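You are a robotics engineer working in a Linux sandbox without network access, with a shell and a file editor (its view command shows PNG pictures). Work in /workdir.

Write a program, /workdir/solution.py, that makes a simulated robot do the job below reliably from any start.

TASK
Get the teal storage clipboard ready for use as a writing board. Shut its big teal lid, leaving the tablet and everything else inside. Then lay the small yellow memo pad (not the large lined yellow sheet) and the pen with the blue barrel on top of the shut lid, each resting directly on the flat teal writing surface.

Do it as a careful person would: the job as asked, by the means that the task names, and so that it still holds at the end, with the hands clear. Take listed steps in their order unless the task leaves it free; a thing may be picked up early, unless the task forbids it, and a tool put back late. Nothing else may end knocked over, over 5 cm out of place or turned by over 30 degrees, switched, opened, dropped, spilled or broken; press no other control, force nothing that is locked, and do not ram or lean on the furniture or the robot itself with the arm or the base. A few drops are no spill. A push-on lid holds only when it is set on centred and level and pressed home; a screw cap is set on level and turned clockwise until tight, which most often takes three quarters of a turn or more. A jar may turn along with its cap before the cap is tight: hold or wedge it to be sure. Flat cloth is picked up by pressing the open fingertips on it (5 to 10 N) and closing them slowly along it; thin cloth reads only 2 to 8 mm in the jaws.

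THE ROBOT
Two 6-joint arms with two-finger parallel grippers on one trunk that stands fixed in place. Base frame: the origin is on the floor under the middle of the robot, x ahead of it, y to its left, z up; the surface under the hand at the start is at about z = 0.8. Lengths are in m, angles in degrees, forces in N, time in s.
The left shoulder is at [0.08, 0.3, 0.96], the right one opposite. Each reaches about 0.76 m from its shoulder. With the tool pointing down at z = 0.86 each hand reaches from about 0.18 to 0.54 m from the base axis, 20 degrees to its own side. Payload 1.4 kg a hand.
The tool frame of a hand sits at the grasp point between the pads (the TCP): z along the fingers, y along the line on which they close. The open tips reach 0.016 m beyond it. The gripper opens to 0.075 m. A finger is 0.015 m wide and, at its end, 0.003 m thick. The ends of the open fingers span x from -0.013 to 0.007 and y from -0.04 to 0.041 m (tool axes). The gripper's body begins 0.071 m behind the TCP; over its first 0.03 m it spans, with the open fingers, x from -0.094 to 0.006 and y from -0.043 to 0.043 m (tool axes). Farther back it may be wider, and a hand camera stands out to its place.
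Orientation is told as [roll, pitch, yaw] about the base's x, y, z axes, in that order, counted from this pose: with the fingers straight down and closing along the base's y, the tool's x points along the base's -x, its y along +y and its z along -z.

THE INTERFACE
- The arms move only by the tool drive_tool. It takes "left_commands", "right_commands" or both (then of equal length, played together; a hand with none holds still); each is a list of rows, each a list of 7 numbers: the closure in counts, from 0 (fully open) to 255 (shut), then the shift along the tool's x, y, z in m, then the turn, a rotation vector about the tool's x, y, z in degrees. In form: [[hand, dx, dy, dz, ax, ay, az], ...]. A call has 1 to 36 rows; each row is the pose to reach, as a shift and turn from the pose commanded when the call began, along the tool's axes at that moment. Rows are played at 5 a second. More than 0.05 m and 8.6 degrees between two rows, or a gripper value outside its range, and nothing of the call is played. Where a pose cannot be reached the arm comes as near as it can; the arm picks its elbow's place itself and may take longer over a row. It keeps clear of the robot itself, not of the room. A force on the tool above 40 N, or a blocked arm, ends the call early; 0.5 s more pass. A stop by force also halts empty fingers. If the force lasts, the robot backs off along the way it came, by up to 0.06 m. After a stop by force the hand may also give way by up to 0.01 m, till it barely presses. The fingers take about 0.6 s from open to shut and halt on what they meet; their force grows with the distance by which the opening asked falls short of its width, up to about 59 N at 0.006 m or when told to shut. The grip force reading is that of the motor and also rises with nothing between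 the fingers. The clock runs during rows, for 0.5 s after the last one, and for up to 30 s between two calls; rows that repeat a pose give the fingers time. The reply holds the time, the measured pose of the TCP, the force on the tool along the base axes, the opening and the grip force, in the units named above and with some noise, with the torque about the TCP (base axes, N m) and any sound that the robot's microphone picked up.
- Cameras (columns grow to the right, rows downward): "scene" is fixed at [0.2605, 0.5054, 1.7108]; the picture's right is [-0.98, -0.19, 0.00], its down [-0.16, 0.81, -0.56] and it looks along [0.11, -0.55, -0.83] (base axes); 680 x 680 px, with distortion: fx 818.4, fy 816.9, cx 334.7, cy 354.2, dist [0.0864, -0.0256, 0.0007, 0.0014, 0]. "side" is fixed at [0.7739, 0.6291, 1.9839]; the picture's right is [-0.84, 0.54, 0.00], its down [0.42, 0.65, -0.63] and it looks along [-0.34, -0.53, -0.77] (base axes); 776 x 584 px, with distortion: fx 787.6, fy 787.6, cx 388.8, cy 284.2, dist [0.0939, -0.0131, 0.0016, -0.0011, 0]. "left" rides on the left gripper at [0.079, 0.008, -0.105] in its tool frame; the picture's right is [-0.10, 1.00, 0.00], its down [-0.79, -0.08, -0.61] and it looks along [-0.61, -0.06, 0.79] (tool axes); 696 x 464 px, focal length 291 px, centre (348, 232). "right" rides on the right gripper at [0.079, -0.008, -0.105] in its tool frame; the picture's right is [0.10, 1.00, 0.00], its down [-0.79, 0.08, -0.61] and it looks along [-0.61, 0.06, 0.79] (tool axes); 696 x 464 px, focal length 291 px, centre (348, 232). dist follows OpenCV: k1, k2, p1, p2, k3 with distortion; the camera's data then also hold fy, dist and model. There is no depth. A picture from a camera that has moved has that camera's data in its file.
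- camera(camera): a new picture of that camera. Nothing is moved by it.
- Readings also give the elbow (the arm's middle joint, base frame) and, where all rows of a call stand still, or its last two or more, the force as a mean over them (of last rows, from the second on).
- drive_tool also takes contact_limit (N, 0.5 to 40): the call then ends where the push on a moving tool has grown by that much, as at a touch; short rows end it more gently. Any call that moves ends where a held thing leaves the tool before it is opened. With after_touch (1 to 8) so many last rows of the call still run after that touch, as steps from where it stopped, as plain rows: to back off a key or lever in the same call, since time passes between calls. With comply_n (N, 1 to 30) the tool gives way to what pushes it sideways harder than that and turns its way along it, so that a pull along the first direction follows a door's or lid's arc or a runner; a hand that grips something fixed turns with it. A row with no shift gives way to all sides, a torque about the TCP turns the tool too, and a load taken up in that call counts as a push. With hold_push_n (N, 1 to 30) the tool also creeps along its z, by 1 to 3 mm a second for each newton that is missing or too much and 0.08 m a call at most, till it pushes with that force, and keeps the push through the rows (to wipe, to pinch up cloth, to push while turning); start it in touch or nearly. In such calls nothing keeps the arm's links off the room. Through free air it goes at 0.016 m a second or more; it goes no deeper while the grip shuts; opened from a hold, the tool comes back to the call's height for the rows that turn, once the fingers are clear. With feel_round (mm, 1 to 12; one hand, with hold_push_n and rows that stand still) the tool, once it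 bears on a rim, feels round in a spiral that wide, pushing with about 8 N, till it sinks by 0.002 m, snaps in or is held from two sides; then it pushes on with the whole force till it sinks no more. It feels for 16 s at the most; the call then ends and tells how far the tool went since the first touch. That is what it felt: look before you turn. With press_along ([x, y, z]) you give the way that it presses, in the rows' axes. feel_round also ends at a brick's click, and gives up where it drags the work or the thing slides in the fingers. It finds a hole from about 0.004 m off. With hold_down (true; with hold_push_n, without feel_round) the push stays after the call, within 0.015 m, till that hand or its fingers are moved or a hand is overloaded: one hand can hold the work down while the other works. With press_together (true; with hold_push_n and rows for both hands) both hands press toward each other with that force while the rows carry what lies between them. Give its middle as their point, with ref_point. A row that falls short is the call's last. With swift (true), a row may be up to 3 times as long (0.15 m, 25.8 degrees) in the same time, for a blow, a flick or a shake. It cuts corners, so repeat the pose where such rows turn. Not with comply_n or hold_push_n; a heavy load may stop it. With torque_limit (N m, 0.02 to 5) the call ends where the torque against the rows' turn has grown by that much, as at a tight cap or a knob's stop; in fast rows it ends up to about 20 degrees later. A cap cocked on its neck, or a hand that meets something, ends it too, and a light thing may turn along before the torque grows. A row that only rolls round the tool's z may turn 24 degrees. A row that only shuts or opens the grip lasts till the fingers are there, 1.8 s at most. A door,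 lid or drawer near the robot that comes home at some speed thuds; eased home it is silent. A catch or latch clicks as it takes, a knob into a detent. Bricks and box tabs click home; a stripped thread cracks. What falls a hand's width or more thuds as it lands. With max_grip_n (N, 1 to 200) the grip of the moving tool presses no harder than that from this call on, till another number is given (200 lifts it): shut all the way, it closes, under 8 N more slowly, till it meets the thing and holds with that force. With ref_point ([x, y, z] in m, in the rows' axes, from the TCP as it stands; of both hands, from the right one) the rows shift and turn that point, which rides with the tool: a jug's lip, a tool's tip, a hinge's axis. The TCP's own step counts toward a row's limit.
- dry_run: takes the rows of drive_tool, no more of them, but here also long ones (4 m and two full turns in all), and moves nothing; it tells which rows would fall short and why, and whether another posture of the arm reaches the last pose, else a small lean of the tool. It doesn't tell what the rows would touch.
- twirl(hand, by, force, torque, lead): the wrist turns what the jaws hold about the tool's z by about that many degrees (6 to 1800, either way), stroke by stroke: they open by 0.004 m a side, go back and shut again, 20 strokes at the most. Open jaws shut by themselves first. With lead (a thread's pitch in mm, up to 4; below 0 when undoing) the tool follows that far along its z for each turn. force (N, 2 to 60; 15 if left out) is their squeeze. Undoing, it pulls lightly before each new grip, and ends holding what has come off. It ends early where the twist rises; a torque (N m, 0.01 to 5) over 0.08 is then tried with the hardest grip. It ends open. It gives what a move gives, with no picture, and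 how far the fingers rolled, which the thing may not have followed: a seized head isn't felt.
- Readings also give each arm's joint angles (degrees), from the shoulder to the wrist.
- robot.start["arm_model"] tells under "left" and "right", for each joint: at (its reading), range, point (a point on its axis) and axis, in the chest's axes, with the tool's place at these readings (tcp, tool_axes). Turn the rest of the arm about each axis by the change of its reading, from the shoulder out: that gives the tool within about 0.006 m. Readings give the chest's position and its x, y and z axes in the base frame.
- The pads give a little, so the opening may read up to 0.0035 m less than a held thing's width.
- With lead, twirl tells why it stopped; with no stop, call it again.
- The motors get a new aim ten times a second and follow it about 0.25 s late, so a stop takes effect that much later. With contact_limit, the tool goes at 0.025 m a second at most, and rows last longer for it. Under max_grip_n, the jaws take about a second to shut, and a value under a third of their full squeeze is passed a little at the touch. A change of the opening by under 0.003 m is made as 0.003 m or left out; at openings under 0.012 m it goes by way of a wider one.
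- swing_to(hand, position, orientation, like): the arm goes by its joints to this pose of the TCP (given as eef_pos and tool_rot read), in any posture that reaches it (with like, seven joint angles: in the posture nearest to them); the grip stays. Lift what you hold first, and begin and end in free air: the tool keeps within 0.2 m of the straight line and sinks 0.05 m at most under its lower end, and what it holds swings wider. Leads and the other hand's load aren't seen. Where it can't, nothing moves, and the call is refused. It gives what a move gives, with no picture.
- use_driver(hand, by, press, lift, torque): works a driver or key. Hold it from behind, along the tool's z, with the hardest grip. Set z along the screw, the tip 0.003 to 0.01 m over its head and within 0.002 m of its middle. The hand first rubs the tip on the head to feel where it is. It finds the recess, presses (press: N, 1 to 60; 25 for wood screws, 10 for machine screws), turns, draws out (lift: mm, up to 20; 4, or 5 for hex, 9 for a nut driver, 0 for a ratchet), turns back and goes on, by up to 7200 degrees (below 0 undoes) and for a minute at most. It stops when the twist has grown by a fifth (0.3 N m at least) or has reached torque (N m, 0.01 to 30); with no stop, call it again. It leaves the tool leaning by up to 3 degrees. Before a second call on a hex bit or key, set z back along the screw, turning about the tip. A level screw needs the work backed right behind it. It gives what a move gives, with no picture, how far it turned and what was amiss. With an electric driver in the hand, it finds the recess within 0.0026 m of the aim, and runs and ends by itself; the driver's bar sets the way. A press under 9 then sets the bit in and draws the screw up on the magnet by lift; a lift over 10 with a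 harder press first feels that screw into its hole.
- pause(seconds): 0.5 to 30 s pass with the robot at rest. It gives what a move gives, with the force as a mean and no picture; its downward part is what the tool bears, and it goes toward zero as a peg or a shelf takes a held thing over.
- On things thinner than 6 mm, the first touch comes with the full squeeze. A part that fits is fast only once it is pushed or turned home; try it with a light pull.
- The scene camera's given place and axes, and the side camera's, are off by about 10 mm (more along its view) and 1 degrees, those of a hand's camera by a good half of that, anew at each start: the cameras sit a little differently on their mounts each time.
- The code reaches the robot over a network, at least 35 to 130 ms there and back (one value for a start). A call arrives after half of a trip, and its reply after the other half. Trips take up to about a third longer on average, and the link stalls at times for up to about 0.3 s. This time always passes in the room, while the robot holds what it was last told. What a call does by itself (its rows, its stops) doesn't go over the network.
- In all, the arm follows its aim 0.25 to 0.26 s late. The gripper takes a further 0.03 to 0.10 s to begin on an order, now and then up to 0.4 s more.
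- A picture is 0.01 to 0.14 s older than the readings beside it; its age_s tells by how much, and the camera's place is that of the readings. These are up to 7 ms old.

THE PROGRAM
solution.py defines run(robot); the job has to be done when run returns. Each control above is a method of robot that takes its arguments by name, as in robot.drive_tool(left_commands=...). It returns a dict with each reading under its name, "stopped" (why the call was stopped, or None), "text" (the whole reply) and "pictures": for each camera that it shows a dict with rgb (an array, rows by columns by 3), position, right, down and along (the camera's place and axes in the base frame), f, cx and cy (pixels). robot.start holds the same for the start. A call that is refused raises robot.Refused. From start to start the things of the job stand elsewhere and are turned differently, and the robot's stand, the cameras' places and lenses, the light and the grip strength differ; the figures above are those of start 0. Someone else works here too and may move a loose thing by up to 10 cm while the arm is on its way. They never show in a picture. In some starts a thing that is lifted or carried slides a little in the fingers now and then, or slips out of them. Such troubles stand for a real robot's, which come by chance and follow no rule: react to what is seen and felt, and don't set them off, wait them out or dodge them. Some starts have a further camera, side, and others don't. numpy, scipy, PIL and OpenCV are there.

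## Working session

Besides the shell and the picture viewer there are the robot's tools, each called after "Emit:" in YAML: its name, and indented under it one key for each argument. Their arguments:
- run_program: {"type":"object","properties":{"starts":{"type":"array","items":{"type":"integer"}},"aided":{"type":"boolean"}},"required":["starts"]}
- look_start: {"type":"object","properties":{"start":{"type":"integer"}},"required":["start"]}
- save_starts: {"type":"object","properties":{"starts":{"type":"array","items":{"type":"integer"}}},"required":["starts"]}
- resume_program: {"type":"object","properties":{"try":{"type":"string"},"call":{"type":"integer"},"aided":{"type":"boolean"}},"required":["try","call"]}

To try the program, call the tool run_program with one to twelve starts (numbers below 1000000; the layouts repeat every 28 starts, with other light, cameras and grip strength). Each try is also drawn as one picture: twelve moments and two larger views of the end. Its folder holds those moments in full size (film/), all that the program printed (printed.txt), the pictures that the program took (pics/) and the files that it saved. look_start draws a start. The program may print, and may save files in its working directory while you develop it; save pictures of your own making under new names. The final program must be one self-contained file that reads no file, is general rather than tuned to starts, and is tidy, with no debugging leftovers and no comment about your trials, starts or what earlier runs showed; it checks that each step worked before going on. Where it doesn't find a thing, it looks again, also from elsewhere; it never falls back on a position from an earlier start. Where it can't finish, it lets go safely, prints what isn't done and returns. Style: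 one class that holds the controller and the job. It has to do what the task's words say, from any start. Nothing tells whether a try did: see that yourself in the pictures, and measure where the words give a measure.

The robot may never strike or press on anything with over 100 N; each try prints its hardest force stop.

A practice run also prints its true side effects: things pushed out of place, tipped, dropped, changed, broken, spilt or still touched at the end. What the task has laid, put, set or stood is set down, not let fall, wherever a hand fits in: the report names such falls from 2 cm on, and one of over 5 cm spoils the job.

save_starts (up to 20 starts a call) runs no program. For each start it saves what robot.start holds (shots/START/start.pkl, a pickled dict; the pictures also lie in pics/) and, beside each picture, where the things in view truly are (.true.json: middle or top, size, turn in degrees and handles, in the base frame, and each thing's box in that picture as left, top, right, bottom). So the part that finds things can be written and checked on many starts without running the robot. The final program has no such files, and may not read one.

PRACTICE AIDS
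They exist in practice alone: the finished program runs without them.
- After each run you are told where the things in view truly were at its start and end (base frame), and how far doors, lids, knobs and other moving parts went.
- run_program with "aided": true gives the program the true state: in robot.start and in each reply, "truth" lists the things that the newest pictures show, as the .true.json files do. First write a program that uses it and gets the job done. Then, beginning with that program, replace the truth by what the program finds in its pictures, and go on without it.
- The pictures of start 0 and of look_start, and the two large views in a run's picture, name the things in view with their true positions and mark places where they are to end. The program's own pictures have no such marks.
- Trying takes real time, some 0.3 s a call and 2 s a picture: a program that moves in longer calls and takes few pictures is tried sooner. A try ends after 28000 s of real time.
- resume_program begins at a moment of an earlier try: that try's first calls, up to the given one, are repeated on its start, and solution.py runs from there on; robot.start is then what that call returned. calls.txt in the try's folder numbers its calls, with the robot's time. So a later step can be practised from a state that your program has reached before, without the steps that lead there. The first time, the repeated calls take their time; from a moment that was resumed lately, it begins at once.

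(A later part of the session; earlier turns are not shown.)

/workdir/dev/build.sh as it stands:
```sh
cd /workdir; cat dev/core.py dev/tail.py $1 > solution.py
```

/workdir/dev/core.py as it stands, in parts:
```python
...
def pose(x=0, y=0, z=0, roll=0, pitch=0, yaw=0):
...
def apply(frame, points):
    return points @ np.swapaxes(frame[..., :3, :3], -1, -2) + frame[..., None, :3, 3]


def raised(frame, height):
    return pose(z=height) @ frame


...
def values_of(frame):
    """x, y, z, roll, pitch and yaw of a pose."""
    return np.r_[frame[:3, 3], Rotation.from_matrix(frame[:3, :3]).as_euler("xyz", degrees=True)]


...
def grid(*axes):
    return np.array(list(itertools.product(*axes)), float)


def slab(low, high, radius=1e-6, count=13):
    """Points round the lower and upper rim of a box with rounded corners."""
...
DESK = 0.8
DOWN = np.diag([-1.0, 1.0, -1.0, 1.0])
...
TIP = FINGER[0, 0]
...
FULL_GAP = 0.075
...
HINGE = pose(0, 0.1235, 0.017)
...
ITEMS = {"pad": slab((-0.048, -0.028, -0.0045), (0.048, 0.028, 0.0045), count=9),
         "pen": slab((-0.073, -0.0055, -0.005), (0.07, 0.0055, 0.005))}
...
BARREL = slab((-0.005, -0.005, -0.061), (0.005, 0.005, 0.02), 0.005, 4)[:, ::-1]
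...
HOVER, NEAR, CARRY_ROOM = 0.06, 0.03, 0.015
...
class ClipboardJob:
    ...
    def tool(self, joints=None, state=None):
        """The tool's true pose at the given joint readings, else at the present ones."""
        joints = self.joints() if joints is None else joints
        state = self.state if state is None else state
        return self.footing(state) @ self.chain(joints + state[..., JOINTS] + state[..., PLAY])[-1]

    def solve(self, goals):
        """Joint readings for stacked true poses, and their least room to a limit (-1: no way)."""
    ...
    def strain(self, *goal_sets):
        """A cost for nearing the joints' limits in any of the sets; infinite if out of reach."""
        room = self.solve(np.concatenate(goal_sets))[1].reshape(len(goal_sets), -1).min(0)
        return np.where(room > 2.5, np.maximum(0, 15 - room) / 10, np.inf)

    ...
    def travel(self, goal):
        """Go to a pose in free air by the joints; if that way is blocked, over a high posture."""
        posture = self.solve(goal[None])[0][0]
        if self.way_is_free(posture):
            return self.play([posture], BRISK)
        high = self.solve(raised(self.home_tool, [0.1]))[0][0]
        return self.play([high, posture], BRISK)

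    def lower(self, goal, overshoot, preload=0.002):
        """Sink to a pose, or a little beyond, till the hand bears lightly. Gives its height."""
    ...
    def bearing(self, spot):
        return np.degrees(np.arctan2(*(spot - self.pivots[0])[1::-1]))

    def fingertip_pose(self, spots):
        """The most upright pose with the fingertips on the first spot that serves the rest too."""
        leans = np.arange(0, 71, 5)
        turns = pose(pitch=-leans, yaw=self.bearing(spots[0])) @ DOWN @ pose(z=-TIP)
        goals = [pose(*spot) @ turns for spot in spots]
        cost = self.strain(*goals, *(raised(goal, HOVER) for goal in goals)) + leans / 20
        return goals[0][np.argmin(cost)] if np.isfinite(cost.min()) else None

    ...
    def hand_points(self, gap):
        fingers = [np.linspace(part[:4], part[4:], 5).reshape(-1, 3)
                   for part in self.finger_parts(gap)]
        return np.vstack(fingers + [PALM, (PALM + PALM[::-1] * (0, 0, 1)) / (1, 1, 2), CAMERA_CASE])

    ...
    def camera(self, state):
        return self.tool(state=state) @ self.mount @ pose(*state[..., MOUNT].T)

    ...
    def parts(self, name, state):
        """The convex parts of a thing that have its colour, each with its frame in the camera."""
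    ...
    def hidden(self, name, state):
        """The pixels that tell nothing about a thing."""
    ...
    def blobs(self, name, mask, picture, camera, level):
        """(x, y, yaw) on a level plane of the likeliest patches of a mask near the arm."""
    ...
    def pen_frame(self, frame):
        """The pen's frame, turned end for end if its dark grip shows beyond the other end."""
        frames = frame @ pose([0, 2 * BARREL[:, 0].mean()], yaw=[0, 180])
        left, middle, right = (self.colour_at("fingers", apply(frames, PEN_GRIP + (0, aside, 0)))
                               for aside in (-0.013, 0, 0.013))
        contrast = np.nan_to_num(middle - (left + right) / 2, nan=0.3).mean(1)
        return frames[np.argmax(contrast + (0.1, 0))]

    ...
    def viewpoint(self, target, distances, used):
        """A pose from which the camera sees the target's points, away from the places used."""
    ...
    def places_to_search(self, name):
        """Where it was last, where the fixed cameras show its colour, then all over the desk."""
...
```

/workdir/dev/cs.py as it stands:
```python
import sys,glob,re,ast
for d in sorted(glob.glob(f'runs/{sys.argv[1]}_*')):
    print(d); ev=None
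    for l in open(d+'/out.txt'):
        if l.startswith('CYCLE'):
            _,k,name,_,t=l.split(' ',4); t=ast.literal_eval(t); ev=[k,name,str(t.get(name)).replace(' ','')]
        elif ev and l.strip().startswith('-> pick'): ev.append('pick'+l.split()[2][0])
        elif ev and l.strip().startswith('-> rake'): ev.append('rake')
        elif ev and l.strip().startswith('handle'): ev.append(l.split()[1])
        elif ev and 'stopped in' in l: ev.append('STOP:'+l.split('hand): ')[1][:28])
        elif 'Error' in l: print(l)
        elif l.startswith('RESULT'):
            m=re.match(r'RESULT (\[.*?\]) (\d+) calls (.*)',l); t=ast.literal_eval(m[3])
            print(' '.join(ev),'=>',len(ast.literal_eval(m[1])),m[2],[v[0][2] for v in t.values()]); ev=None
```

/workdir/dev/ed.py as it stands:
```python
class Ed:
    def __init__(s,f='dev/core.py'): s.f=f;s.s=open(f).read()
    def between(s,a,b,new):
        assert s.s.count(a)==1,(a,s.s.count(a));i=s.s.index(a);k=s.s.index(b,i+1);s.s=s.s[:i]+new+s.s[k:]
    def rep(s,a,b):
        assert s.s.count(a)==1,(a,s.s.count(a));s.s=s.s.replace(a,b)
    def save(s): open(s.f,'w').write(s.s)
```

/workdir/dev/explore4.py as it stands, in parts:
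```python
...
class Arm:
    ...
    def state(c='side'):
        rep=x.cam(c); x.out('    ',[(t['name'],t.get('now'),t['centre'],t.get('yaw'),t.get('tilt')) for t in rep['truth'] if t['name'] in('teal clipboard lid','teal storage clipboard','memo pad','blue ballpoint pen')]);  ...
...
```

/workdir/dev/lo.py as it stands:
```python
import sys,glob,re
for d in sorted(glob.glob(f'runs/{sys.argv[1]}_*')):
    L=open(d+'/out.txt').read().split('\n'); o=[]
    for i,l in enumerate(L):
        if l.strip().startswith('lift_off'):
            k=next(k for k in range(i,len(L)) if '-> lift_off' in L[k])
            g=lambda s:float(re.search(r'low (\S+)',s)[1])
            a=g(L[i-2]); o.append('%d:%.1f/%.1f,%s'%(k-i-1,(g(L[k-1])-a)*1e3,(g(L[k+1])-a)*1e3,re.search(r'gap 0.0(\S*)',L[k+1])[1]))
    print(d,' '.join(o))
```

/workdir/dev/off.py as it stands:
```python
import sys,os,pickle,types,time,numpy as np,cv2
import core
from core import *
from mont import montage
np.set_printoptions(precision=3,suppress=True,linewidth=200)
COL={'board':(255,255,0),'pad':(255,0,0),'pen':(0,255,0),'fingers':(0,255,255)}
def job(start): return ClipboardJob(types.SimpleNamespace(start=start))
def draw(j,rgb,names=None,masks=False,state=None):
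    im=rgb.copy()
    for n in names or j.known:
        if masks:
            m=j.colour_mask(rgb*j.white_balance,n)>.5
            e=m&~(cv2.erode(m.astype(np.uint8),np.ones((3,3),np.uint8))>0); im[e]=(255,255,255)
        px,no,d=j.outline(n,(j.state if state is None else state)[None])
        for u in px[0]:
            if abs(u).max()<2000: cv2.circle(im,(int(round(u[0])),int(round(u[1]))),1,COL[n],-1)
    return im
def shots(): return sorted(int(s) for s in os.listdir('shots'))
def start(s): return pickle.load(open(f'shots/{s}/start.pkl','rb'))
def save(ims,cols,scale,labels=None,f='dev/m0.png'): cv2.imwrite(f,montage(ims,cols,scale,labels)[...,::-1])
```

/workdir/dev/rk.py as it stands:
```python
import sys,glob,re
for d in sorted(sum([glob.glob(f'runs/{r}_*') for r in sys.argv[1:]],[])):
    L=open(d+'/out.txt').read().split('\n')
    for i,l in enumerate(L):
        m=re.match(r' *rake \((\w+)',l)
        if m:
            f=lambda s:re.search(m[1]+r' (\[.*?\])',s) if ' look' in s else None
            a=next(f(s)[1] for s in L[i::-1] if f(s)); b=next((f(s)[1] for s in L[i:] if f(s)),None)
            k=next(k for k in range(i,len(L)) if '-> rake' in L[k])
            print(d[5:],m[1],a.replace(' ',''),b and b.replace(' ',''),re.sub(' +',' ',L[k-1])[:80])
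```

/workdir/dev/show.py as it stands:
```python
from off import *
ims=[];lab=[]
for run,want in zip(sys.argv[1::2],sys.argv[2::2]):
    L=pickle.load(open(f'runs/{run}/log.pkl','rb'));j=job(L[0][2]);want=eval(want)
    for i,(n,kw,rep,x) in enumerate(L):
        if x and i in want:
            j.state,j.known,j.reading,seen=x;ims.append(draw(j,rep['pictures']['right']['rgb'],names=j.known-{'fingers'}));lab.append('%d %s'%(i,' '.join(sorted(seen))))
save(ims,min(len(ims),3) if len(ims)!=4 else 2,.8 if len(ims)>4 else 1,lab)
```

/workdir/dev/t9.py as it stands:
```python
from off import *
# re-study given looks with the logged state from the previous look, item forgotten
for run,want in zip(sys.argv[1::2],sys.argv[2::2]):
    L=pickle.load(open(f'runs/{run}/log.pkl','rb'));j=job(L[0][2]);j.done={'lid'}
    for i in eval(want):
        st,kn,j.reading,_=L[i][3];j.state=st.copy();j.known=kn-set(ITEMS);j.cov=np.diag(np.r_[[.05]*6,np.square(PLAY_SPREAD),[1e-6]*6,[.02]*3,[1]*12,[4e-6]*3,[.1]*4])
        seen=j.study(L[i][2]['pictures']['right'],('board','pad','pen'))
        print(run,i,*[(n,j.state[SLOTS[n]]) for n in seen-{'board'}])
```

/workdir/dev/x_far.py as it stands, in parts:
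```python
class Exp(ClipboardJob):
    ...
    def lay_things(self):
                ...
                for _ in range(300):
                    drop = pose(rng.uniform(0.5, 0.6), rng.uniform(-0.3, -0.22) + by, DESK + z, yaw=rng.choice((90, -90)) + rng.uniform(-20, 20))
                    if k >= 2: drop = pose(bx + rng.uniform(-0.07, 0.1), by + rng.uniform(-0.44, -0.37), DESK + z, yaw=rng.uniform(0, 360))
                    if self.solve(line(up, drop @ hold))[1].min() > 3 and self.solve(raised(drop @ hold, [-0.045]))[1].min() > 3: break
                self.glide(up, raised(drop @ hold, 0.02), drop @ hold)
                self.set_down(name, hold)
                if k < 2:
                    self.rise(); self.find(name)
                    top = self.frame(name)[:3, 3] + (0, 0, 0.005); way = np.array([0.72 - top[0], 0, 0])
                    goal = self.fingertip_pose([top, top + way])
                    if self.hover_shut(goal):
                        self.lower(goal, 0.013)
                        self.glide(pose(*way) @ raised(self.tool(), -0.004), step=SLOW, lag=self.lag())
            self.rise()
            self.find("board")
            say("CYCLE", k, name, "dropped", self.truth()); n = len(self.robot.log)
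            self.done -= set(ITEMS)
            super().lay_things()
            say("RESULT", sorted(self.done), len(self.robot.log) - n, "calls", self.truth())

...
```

```bash
cd /workdir && cat > dev/e1.py <<'E'
from ed import Ed
e=Ed()
e.between('''        leans = np.arange(0, 71, 5)''','''        return goals[0][np.argmin(cost)]''','''        lean, twist = grid(range(0, 51, 5), (0, -60, 60, -90, 90)).T
        turns = pose(pitch=-lean, yaw=self.bearing(spots[0])) @ DOWN @ pose(z=-TIP, yaw=twist)
        goals = [pose(*spot) @ turns for spot in spots]
        cost = self.strain(*goals, *(raised(goal, HOVER) for goal in goals))
        cost += lean / 20 + abs(twist) / 60
        cost[apply(turns, self.hand_points(0))[..., 2].min(1) < -0.003] = np.inf
''')
e.rep('self.lower(goal, 0.013)','self.lower(goal, 0.013, 0.006)')
e.save()
s=open('dev/x_far.py').read()
s=s.replace('self.lower(goal, 0.013)','self.lower(goal, 0.013, 0.006)').replace('k >= 2','k >= 6').replace('k < 2','k < 6').replace('0.72 - top[0]','(0.71, 0.71, 0.67, 0.66, 0.64, 0.63)[k] - top[0]')
open('dev/x_far.py','w').write(s)
E
python3 dev/e1.py; sh dev/build.sh dev/x_far.py; python3 dev/t9.py 012_start65 '[121,200]' 012_start58 '[59]'; cat > dev/t12.py <<'E'
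from off import *
j=job(start(0))
for x,y in ((.37,-.1),(.47,-.05),(.6,-.3),(.68,-.3),(.72,-.3),(.74,-.3),(.72,-.1),(.68,-.1)):
    g=j.fingertip_pose([np.array([x,y,.81]),np.array([x-.05,y,.81])]); print(x,y,g if g is None else values_of(g@DOWN).round(2))
E
python3 dev/t12.py
```

```text
012_start65 121 ('pen', array([  0.427,  -0.002,   0.833,  -0.009,  -0.03 , -55.369])) ('pad', array([  0.33 ,  -0.041,   0.832,  -0.054,  -0.123, -79.379]))
012_start65 200 ('pen', array([  0.404,  -0.002,   0.833,   0.007,   0.012, 115.68 ])) ('pad', array([ 0.322, -0.025,  0.832, -0.005,  0.048, 94.053]))
012_start58 59 ('pad', array([  0.51 ,  -0.103,   0.819,   3.105, -20.298, 110.687]))
0.37 -0.1 [ 0.37 -0.1   0.83  0.    0.   32.84]
0.47 -0.05 [  0.47  -0.05   0.83   0.   -10.    31.38]
0.6 -0.3 [  0.59  -0.3    0.82   0.   -20.     0.  ]
0.68 -0.3 [  0.67  -0.3    0.82   0.   -35.     0.  ]
0.72 -0.3 [  0.71  -0.3    0.82 -36.01 -18.75  66.14]
0.74 -0.3 [  0.73  -0.3    0.82 -40.89 -20.7   67.79]
0.72 -0.1 [  0.71  -0.1    0.82 -45.9  -22.52  86.5 ]
0.68 -0.1 [  0.67  -0.1    0.82 -36.01 -18.75  84.02]
```

Emit:
run_program:
  starts: [122,63]
  aided: true

```text
start 122: the program ran to its end; ended at 1142 s after 617 calls; force stops 0; side effects: none; picture: runs/016_start122/film.png
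truly, at the start (base frame, m): teal clipboard lid middle [0.449, 0.132, 0.941], turned to 91.0 degrees (shut 0.0, open 110.0); memo pad middle [0.35, -0.227, 0.804], turned -165.0 degrees; teal clipboard writing board top [0.435, 0.134, 0.941], turned 89.0 degrees; blue ballpoint pen middle [0.447, -0.219, 0.805], turned 92.0 degrees; blue pen button middle [0.451, -0.289, 0.805], slid to -0.0 (shut 0.0, open 0.005); visit form middle [0.445, -0.492, 0.8], its own corners [[0.309, -0.379, 0.8], [0.302, -0.595, 0.801], [0.581, -0.605, 0.8], [0.588, -0.389, 0.8]], 100% lying open; tablet volume-down key middle [0.507, -0.094, 0.812], slid to -0.0 (shut 0.0, open 0.001); teal clipboard clip middle [0.571, 0.135, 0.941], turned to -0.0 degrees (shut 0.0, open 50.0); tablet volume-up key middle [0.529, -0.094, 0.812], slid to -0.0 (shut 0.0, open 0.001); teal clipboard latch middle [0.425, 0.121, 1.063], turned to -0.0 degrees (shut 0.0, open 30.0); memo pad middle [0.313, -0.059, 0.807], turned -91.0 degrees; tablet power key middle [0.567, -0.094, 0.812], slid to -0.0 (shut 0.0, open 0.001); lab request pad middle [0.425, 0.565, 0.805], turned -84.0 degrees; teal storage clipboard middle [0.421, -0.002, 0.814], turned -91.0 degrees; tablet middle [0.47, -0.002, 0.81], turned -90.0 degrees; touch stylus middle [0.251, -0.021, 0.807], turned 88.0 degrees
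truly, at the end (base frame, m): teal clipboard lid middle [0.447, -0.003, 0.826], turned to -0.0 degrees (shut 0.0, open 110.0); memo pad middle [0.352, -0.037, 0.832], turned -92.0 degrees; teal clipboard writing board top [0.434, -0.002, 0.828], turned -91.0 degrees; blue ballpoint pen middle [0.446, -0.001, 0.833], turned 140.0 degrees; lab request pad middle [0.425, 0.565, 0.805], turned -84.0 degrees; teal clipboard latch middle [0.421, -0.124, 0.812], turned to -0.0 degrees (shut 0.0, open 30.0); visit form middle [0.431, -0.493, 0.8], its own corners [[0.294, -0.382, 0.8], [0.289, -0.598, 0.801], [0.568, -0.604, 0.8], [0.572, -0.388, 0.8]], 100% lying open; blue pen button middle [0.499, -0.047, 0.833], slid to -0.0 (shut 0.0, open 0.005); teal storage clipboard middle [0.422, -0.002, 0.814], turned -91.0 degrees; touch stylus middle [0.252, -0.021, 0.807], turned 88.0 degrees; black ballpoint pen middle [0.271, -0.01, 0.808], turned -90.0 degrees; teal clipboard pen flap middle [0.258, 0.001, 0.825], turned to -0.0 degrees (shut 0.0, open 91.0); teal clipboard clip middle [0.569, -0.005, 0.831], turned to -0.0 degrees (shut 0.0, open 50.0); rubber stamp middle [0.63, 0.635, 0.839], turned -82.0 degrees; pen pot middle [0.715, 0.47, 0.849], turned -90.0 degrees
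truly, parts that move: teal clipboard lid turns from 0 (shut) to 110 (open) degrees: 91 at the start, -0 to 91 on the way, -0 at the end; blue pen button slides from 0 (shut) to 5 (open) mm: -0 at the start, -0 to -0 on the way, -0 at the end; tablet volume-down key slides from 0 (shut) to 1 (open) mm: -0 at the start, -0 to -0 on the way, -0 at the end; teal clipboard clip turns from 0 (shut) to 50 (open) degrees: -0 at the start, -0 to -0 on the way, -0 at the end; tablet volume-up key slides from 0 (shut) to 1 (open) mm: -0 at the start, -0 to -0 on the way, -0 at the end; teal clipboard latch turns from 0 (shut) to 30 (open) degrees: -0 at the start, -0 to 9.1 on the way, -0 at the end; tablet power key slides from 0 (shut) to 1 (open) mm: -0 at the start, -0 to -0 on the way, -0 at the end; teal clipboard pen flap turns from 0 (shut) to 91 (open) degrees: -0 at the start, -0 to -0 on the way, -0 at the end
The clipboard is ready.

start 63: the program ran to its end; ended at 1000 s after 552 calls; force stops 0; side effects: none; picture: runs/016_start63/film.png
truly, at the start (base frame, m): teal clipboard lid middle [0.449, 0.132, 0.941], turned to 91.0 degrees (shut 0.0, open 110.0); memo pad middle [0.325, -0.25, 0.804], turned 114.0 degrees; teal clipboard writing board top [0.435, 0.134, 0.941], turned 89.0 degrees; blue ballpoint pen middle [0.615, -0.344, 0.805], turned 72.0 degrees; visit form middle [0.445, -0.492, 0.8], its own corners [[0.309, -0.379, 0.8], [0.302, -0.595, 0.801], [0.581, -0.605, 0.8], [0.588, -0.389, 0.8]], 100% lying open; blue pen button middle [0.594, -0.41, 0.805], slid to -0.0 (shut 0.0, open 0.005); tablet volume-down key middle [0.507, -0.094, 0.812], slid to -0.0 (shut 0.0, open 0.001); teal clipboard clip middle [0.571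, 0.135, 0.941], turned to -0.0 degrees (shut 0.0, open 50.0); teal clipboard latch middle [0.425, 0.121, 1.063], turned to -0.0 degrees (shut 0.0, open 30.0); tablet volume-up key middle [0.529, -0.094, 0.812], slid to -0.0 (shut 0.0, open 0.001); memo pad middle [0.313, -0.059, 0.807], turned -91.0 degrees; lab request pad middle [0.425, 0.565, 0.805], turned -84.0 degrees; teal storage clipboard middle [0.421, -0.002, 0.814], turned -91.0 degrees; tablet middle [0.47, -0.002, 0.81], turned -90.0 degrees; touch stylus middle [0.251, -0.021, 0.807], turned 88.0 degrees; black ballpoint pen middle [0.27, -0.011, 0.808], turned -90.0 degrees
truly, at the end (base frame, m): teal clipboard lid middle [0.446, -0.003, 0.826], turned to -0.0 degrees (shut 0.0, open 110.0); memo pad middle [0.349, -0.049, 0.832], turned 90.0 degrees; teal clipboard writing board top [0.433, -0.003, 0.828], turned -91.0 degrees; blue ballpoint pen middle [0.431, -0.002, 0.834], turned 104.0 degrees; lab request pad middle [0.425, 0.565, 0.805], turned -84.0 degrees; teal clipboard latch middle [0.421, -0.125, 0.812], turned to -0.0 degrees (shut 0.0, open 30.0); visit form middle [0.44, -0.492, 0.8], its own corners [[0.303, -0.38, 0.8], [0.298, -0.596, 0.801], [0.577, -0.603, 0.8], [0.582, -0.387, 0.8]], 100% lying open; blue pen button middle [0.448, -0.07, 0.833], slid to -0.0 (shut 0.0, open 0.005); memo pad middle [0.312, -0.059, 0.807], turned -91.0 degrees; teal storage clipboard middle [0.421, -0.002, 0.814], turned -91.0 degrees; touch stylus middle [0.251, -0.021, 0.807], turned 88.0 degrees; screen cloth middle [0.392, 0.74, 0.801], its own corners [[0.312, 0.815, 0.801], [0.319, 0.67, 0.801], [0.464, 0.67, 0.801], [0.457, 0.814, 0.801]], 100% lying open; black ballpoint pen middle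 [0.27, -0.011, 0.808], turned -90.0 degrees; teal clipboard pen flap middle [0.257, 0.0, 0.825], turned to -0.0 degrees (shut 0.0, open 91.0); left top drawer middle [0.494, 0.602, 0.653], slid to 0.0 (shut 0.0, open 0.42); teal clipboard clip middle [0.568, -0.005, 0.831], turned to -0.0 degrees (shut 0.0, open 50.0)
truly, parts that move: teal clipboard lid turns from 0 (shut) to 110 (open) degrees: 91 at the start, -0 to 91 on the way, -0 at the end; blue pen button slides from 0 (shut) to 5 (open) mm: -0 at the start, -0 to -0 on the way, -0 at the end; tablet volume-down key slides from 0 (shut) to 1 (open) mm: -0 at the start, -0 to -0 on the way, -0 at the end; teal clipboard clip turns from 0 (shut) to 50 (open) degrees: -0 at the start, -0 to -0 on the way, -0 at the end; teal clipboard latch turns from 0 (shut) to 30 (open) degrees: -0 at the start, -0 to 9 on the way, -0 at the end; tablet volume-up key slides from 0 (shut) to 1 (open) mm: -0 at the start, -0 to -0 on the way, -0 at the end; teal clipboard pen flap turns from 0 (shut) to 91 (open) degrees: -0 at the start, -0 to -0 on the way, -0 at the end; left top drawer slides from 0 (shut) to 420 (open) mm: 0 at the start, 0 to 0 on the way, 0 at the end
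The clipboard is ready.
```

```bash
cd /workdir && python3 dev/cs.py 016; python3 dev/lo.py 016; python3 dev/rk.py 016
```

```text
runs/016_start122
0 pad ([0.712,-0.252,0.804],-63.0,0) (pad) rake (pad) rake (pad) pickT (pen) pickT => 3 79 [0.832, 0.833]
1 pen ([0.556,-0.279,0.806],107.0,144) (pen) pickT => 3 26 [0.832, 0.833]
2 pad ([0.673,-0.251,0.804],-110.0,0) (pad) rake (pad) pickT => 3 40 [0.832, 0.833]
3 pen ([0.667,-0.266,0.805],92.0,180) (pen) pickT => 3 29 [0.832, 0.833]
4 pad ([0.643,-0.22,0.804],-80.0,0) (pad) rake (pad) rake (pad) pickT => 3 56 [0.832, 0.833]
5 pen ([0.627,-0.214,0.805],100.0,149) (pen) pickT => 3 26 [0.832, 0.834]
6 pad ([0.405,-0.401,0.805],148.0,0) (pad) pickT => 3 35 [0.832, 0.834]
7 pen ([0.4,-0.418,0.806],50.0,144) (pen) pickT => 3 33 [0.832, 0.833]
runs/016_start63
0 pad ([0.371,-0.29,0.804],114.0,0) (pad) pickT (pen) pickT => 3 50 [0.832, 0.833]
1 pen ([0.655,-0.329,0.805],23.0,149) (pen) pickT => 3 26 [0.832, 0.833]
2 pad ([0.676,-0.255,0.804],113.0,0) (pad) rake (pad) rake (pad) rake (pad) pickT => 3 67 [0.832, 0.833]
3 pen ([0.663,-0.247,0.805],91.0,149) (pen) pickT => 3 28 [0.832, 0.833]
4 pad ([0.648,-0.233,0.804],85.0,0) (pad) rake (pad) rake (pad) pickT => 3 57 [0.832, 0.833]
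5 pen ([0.541,-0.229,0.806],96.0,108) (pen) pickT => 3 26 [0.832, 0.834]
6 pad ([0.349,-0.049,0.832],90.0,0) => 3 2 [0.832, 0.834]
7 pen ([0.413,-0.413,0.806],86.0,72) (pen) pickT => 3 31 [0.832, 0.834]
runs/016_start122 9:1.1/2.2,55 6:1.1/1.9,094
runs/016_start63 5:1.1/0.9,091
016_start122 pad [0.711,-0.252,0.804,-0.0,0.0,-62.3] [0.679,-0.26,0.804,0.0,0.0,-61.2]  #78 d 12 <[ 0.67 -0.261 0.824] [-40. -20. 72.]> low 0.8101 F [6.9, 1.5, 1.3] ga
016_start122 pad [0.679,-0.26,0.804,0.0,0.0,-61.2] [0.406,0.55,0.813,3.1,3.6,-169.1]  #91 d 12 <[ 0.637 -0.271 0.826] [ 1. -38. 3.]> low 0.8105 F [5.8, 1.2, 0.9] gap
016_start122 pad [0.673,-0.25,0.805,0.0,0.0,-110.0] [0.641,-0.26,0.805,0.0,0.0,-112.4]  #253 d 12 <[ 0.629 -0.262 0.826] [ -0. -38. 4.]> low 0.8109 F [11.0, 0.5, 0.7] 
016_start122 pad [0.643,-0.221,0.805,0.0,0.0,-80.4] [0.609,-0.232,0.805,0.0,0.0,-77.8]  #395 d 12 <[ 0.605 -0.232 0.825] [ -0. -33. 8.]> low 0.8095 F [7.0, 1.8, 1.0] g
016_start122 pad [0.609,-0.232,0.805,0.0,0.0,-77.8] [0.578,-0.242,0.805,0.0,0.0,-77.8]  #408 d 12 <[ 0.576 -0.241 0.825] [ 0. -29. 7.]> low 0.8089 F [5.0, 1.1, 2.1] ga
016_start63 pad [0.678,-0.254,0.805,-0.0,0.0,112.6] [0.643,-0.263,0.805,-0.0,-0.0,116.2]  #200 d 12 <[ 0.637 -0.264 0.825] [-35. -18. 70.]> low 0.8107 F [6.4, 1.1, 1.5] 
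016_start63 pad [0.643,-0.263,0.805,-0.0,-0.0,116.2] [0.608,-0.276,0.805,-0.0,-0.0,104.0]  #213 d 12 <[ 0.602 -0.274 0.827] [ 0. -33. 3.]> low 0.8112 F [7.5, 0.6, 1.0] ga
016_start63 pad [0.608,-0.276,0.805,-0.0,-0.0,104.0] [0.579,-0.277,0.805,0.0,-0.0,105.6]  #226 d 12 <[ 0.574 -0.277 0.827] [ 0. -29. 3.]> low 0.8108 F [6.5, 0.9, 3.8] ga
016_start63 pad [0.647,-0.23,0.805,-0.0,-0.0,85.1] [0.616,-0.24,0.805,-0.0,-0.0,84.6]  #365 d 12 <[ 0.61 -0.24 0.825] [ -0. -39. 7.]> low 0.8090 F [5.2, 2.0, 2.0] gap
016_start63 pad [0.616,-0.24,0.805,-0.0,-0.0,84.6] [0.58,-0.252,0.805,-0.0,-0.0,76.0]  #380 d 12 <[ 0.58 -0.251 0.825] [ -0. -28. 6.]> low 0.8094 F [5.9, 2.1, 1.5] ga
```

```bash
cd /workdir && grep -E "^ *#(8[0-9]|9[0-9]|10[0-4]) look" runs/016_start122/out.txt | cut -c1-220; python3 dev/show.py 016_start122 '[94,96]'
```

```text
  #81 look board [0.415, -0.006, 0.8, 0.2, 0.1, -1.0, -0.0] | bo 0.55/0.99 pa 1.00/0.77
  #83 look pad [0.679, -0.26, 0.804, 0.0, 0.0, -61.2] | pa 1.00/0.96
  #94 look board [0.415, -0.007, 0.8, 0.2, 0.1, -1.0, -0.0] pad [0.406, 0.55, 0.813, 3.1, 3.6, -169.1] | bo 0.55/0.99 pa 1.00/0.83
  #97 look pad [0.643, -0.271, 0.805, 0.0, 0.0, -51.6] pen [0.447, -0.224, 0.804, 0.0, -0.0, 93.4] | pa 1.00/0.96 pe 1.00/0.91
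    #100 look pad [0.643, -0.271, 0.805, -0.0, 0.0, 128.3] | pa 1.00/0.99
    #102 look pad [0.643, -0.272, 0.805, -0.0, 0.0, 128.3] | pa 1.00/0.99
```

View /workdir/dev/m0.png

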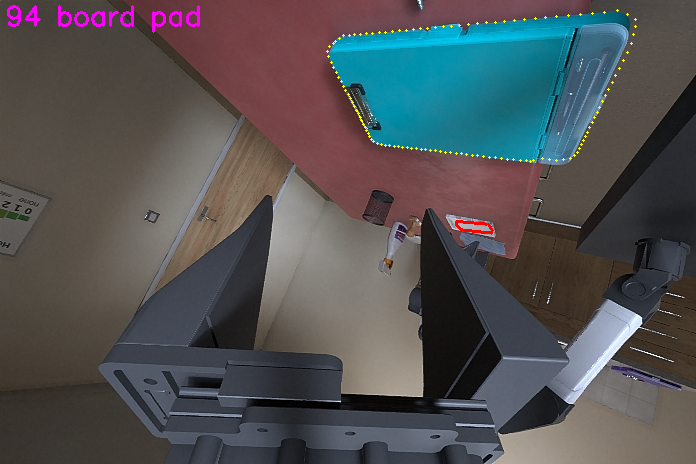

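```bash
cd /workdir && cat > dev/e1.py <<'E'
from ed import Ed
e=Ed()
e.rep('((34, 0.125, 0.6)','((34, 0.125, 0.78)')
e.between('''        mask = self.masks[name] * ~self.hidden''','''    def leaning_guesses''','''        mask, camera = self.masks[name] * ~self.hidden(name, self.state), self.camera(self.state)
        for z in DESK + np.array(rests) + ITEMS[name][:, 2].max():
            for x, y, yaw in self.blobs(name, mask, self.lens, camera, z):
                frame = pose(x, y, z, yaw=yaw)
                if norm((frame - camera)[:3, 3]) > SHARP_SIGHT:
                    continue
                if name == "pen":
                    yield self.pen_frame(frame @ pose(-BARREL[:, 0].mean()))
                else:
                    yield from frame @ pose(yaw=[0, 180])

''')
e.rep('''
# The filter's state.''','''# Up to this distance from the camera a small thing can be told by its shape.
SHARP_SIGHT = 0.6

# The filter's state.''')
e.save()
E
python3 dev/e1.py; awk 'length>100{print NR": "$0}' dev/core.py; for c in $(grep -oE "\b[A-Z][A-Z_]{2,}\b" dev/core.py | sort | uniq -c | awk '$1==1{print $2}'); do printf "$c "; done; echo; for f in $(grep -oP "def \K\w+" dev/core.py); do n=$(grep -cw $f dev/core.py); [ $n -lt 2 ] && echo unused $f; done; wc -l dev/core.py
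```

```text
249:                 axis, lever = link[:, :3, :3] @ axis, tool[:, :3, 3] - apply(link, pivot[None])[:, 0]
576:             state = state + np.linalg.solve(total, weighted @ misses + information @ (prior - state))
776:                 target = apply(pose(*place, DESK), slab((-reach, -reach, 0), (reach, reach, height)))
777:             goal = self.viewpoint(target, (0.38, 0.46, 0.54) if name == "board" else (0.24, 0.3), used)
796:         return (self.frame("board") @ HINGE @ pose(roll=-angle) @ pose(along, -radius, roll=tilt + 90)
CHAIN_APPROX_NONE INTER_LINEAR MORPH_CLOSE RETR_EXTERNAL 
unused __init__
1085 dev/core.py
```

```bash
cd /workdir && cat > dev/e1.py <<'E'
from ed import Ed
e=Ed()
e.rep('''                axis, lever = link[:, :3, :3] @ axis, tool[:, :3, 3] - apply(link, pivot[None])[:, 0]
''','''                axis = link[:, :3, :3] @ axis
                lever = tool[:, :3, 3] - apply(link, pivot[None])[:, 0]
''')
e.rep('''            state = state + np.linalg.solve(total, weighted @ misses + information @ (prior - state))
''','''            pull = weighted @ misses + information @ (prior - state)
            state = state + np.linalg.solve(total, pull)
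''')
e.between('''        self.gap = FULL_GAP
        for place in self.places_to_search(name):''','''            if goal is not None and self.travel(goal):''','''        distances = (0.38, 0.46, 0.54) if name == "board" else (0.24, 0.3)
        extent = np.array((0.15, 0.15, 0.2) if name == "board" else (0.07, 0.07, 0.01))
        self.gap = FULL_GAP
        for place in self.places_to_search(name):
            if place is None:
                camera = self.camera(self.state)
                target = np.vstack([apply(camera @ frame, solid)
                                    for frame, solid in self.parts(name, self.state)])
                target += 0.02 * np.sign(target - target.mean(0))
            else:
                target = apply(pose(*place, DESK), slab(extent * (-1, -1, 0), extent))
            goal = self.viewpoint(target, distances, used)
''')
e.rep('''        return (self.frame("board") @ HINGE @ pose(roll=-angle) @ pose(along, -radius, roll=tilt + 90)
                @ pose(pitch=-slant) @ DOWN)
''','''        lids = self.frame("board") @ HINGE @ pose(roll=-angle)
        return lids @ pose(along, -radius, roll=tilt + 90) @ pose(pitch=-slant) @ DOWN
''')
e.save()
E
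python3 dev/e1.py; awk 'length>100{print NR": "$0}' dev/core.py; cp dev/core.py dev/core_v2.py; sh dev/build.sh; for d in runs/01[0-6]*; do echo "${d:5} $(grep -o 'bo [0-9.]*/[0-9.]*' $d/out.txt | head -4 | tr '\n' ' ')"; done
```

```text
010_start30 bo 0.44/0.97 bo 0.63/0.96 bo 0.56/0.97 bo 0.45/0.99 
010_start34 bo 0.51/0.94 bo 0.52/0.96 bo 0.55/0.97 bo 0.48/0.97 
010_start35 bo 0.51/0.97 bo 0.45/0.93 bo 0.55/0.99 bo 0.43/0.96 
010_start38 bo 0.44/0.96 bo 0.52/0.96 bo 0.55/0.98 bo 0.42/0.98 
010_start40 bo 0.52/0.96 bo 0.51/0.90 bo 0.56/0.90 bo 0.46/0.95 
010_start41 bo 0.60/0.95 bo 0.52/0.93 bo 0.56/0.94 bo 0.45/0.98 
011_start58 bo 0.58/0.97 bo 0.44/0.94 bo 0.55/0.98 bo 0.42/0.98 
011_start65 bo 0.51/0.95 bo 0.51/0.95 bo 0.57/0.96 bo 0.43/0.96 
012_start58 bo 0.58/0.96 bo 0.44/0.95 bo 0.55/0.98 bo 0.41/0.97 
012_start65 bo 0.50/0.94 bo 0.51/0.98 bo 0.57/0.96 bo 0.43/0.98 
013_start33 bo 0.45/0.98 bo 0.65/0.97 bo 0.57/0.95 bo 0.43/0.94 
013_start68 bo 0.52/0.96 bo 0.51/0.93 bo 0.55/0.96 bo 0.41/0.99 
014_start29 bo 0.52/0.98 bo 0.57/0.94 bo 0.55/0.97 bo 0.38/0.98 
014_start94 bo 0.46/0.98 bo 0.65/0.97 bo 0.55/0.97 bo 0.42/0.95 
015_start63 bo 0.54/0.97 bo 0.47/0.94 bo 0.55/0.98 bo 0.40/0.93 
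015_start94 bo 0.45/0.98 bo 0.65/0.96 bo 0.56/0.97 bo 0.41/0.98 
016_start122 bo 0.64/0.95 bo 0.47/0.97 bo 0.55/0.98 bo 0.40/0.95 
016_start63 bo 0.52/0.96 bo 0.47/0.96 bo 0.56/0.97 bo 0.40/0.96 
```

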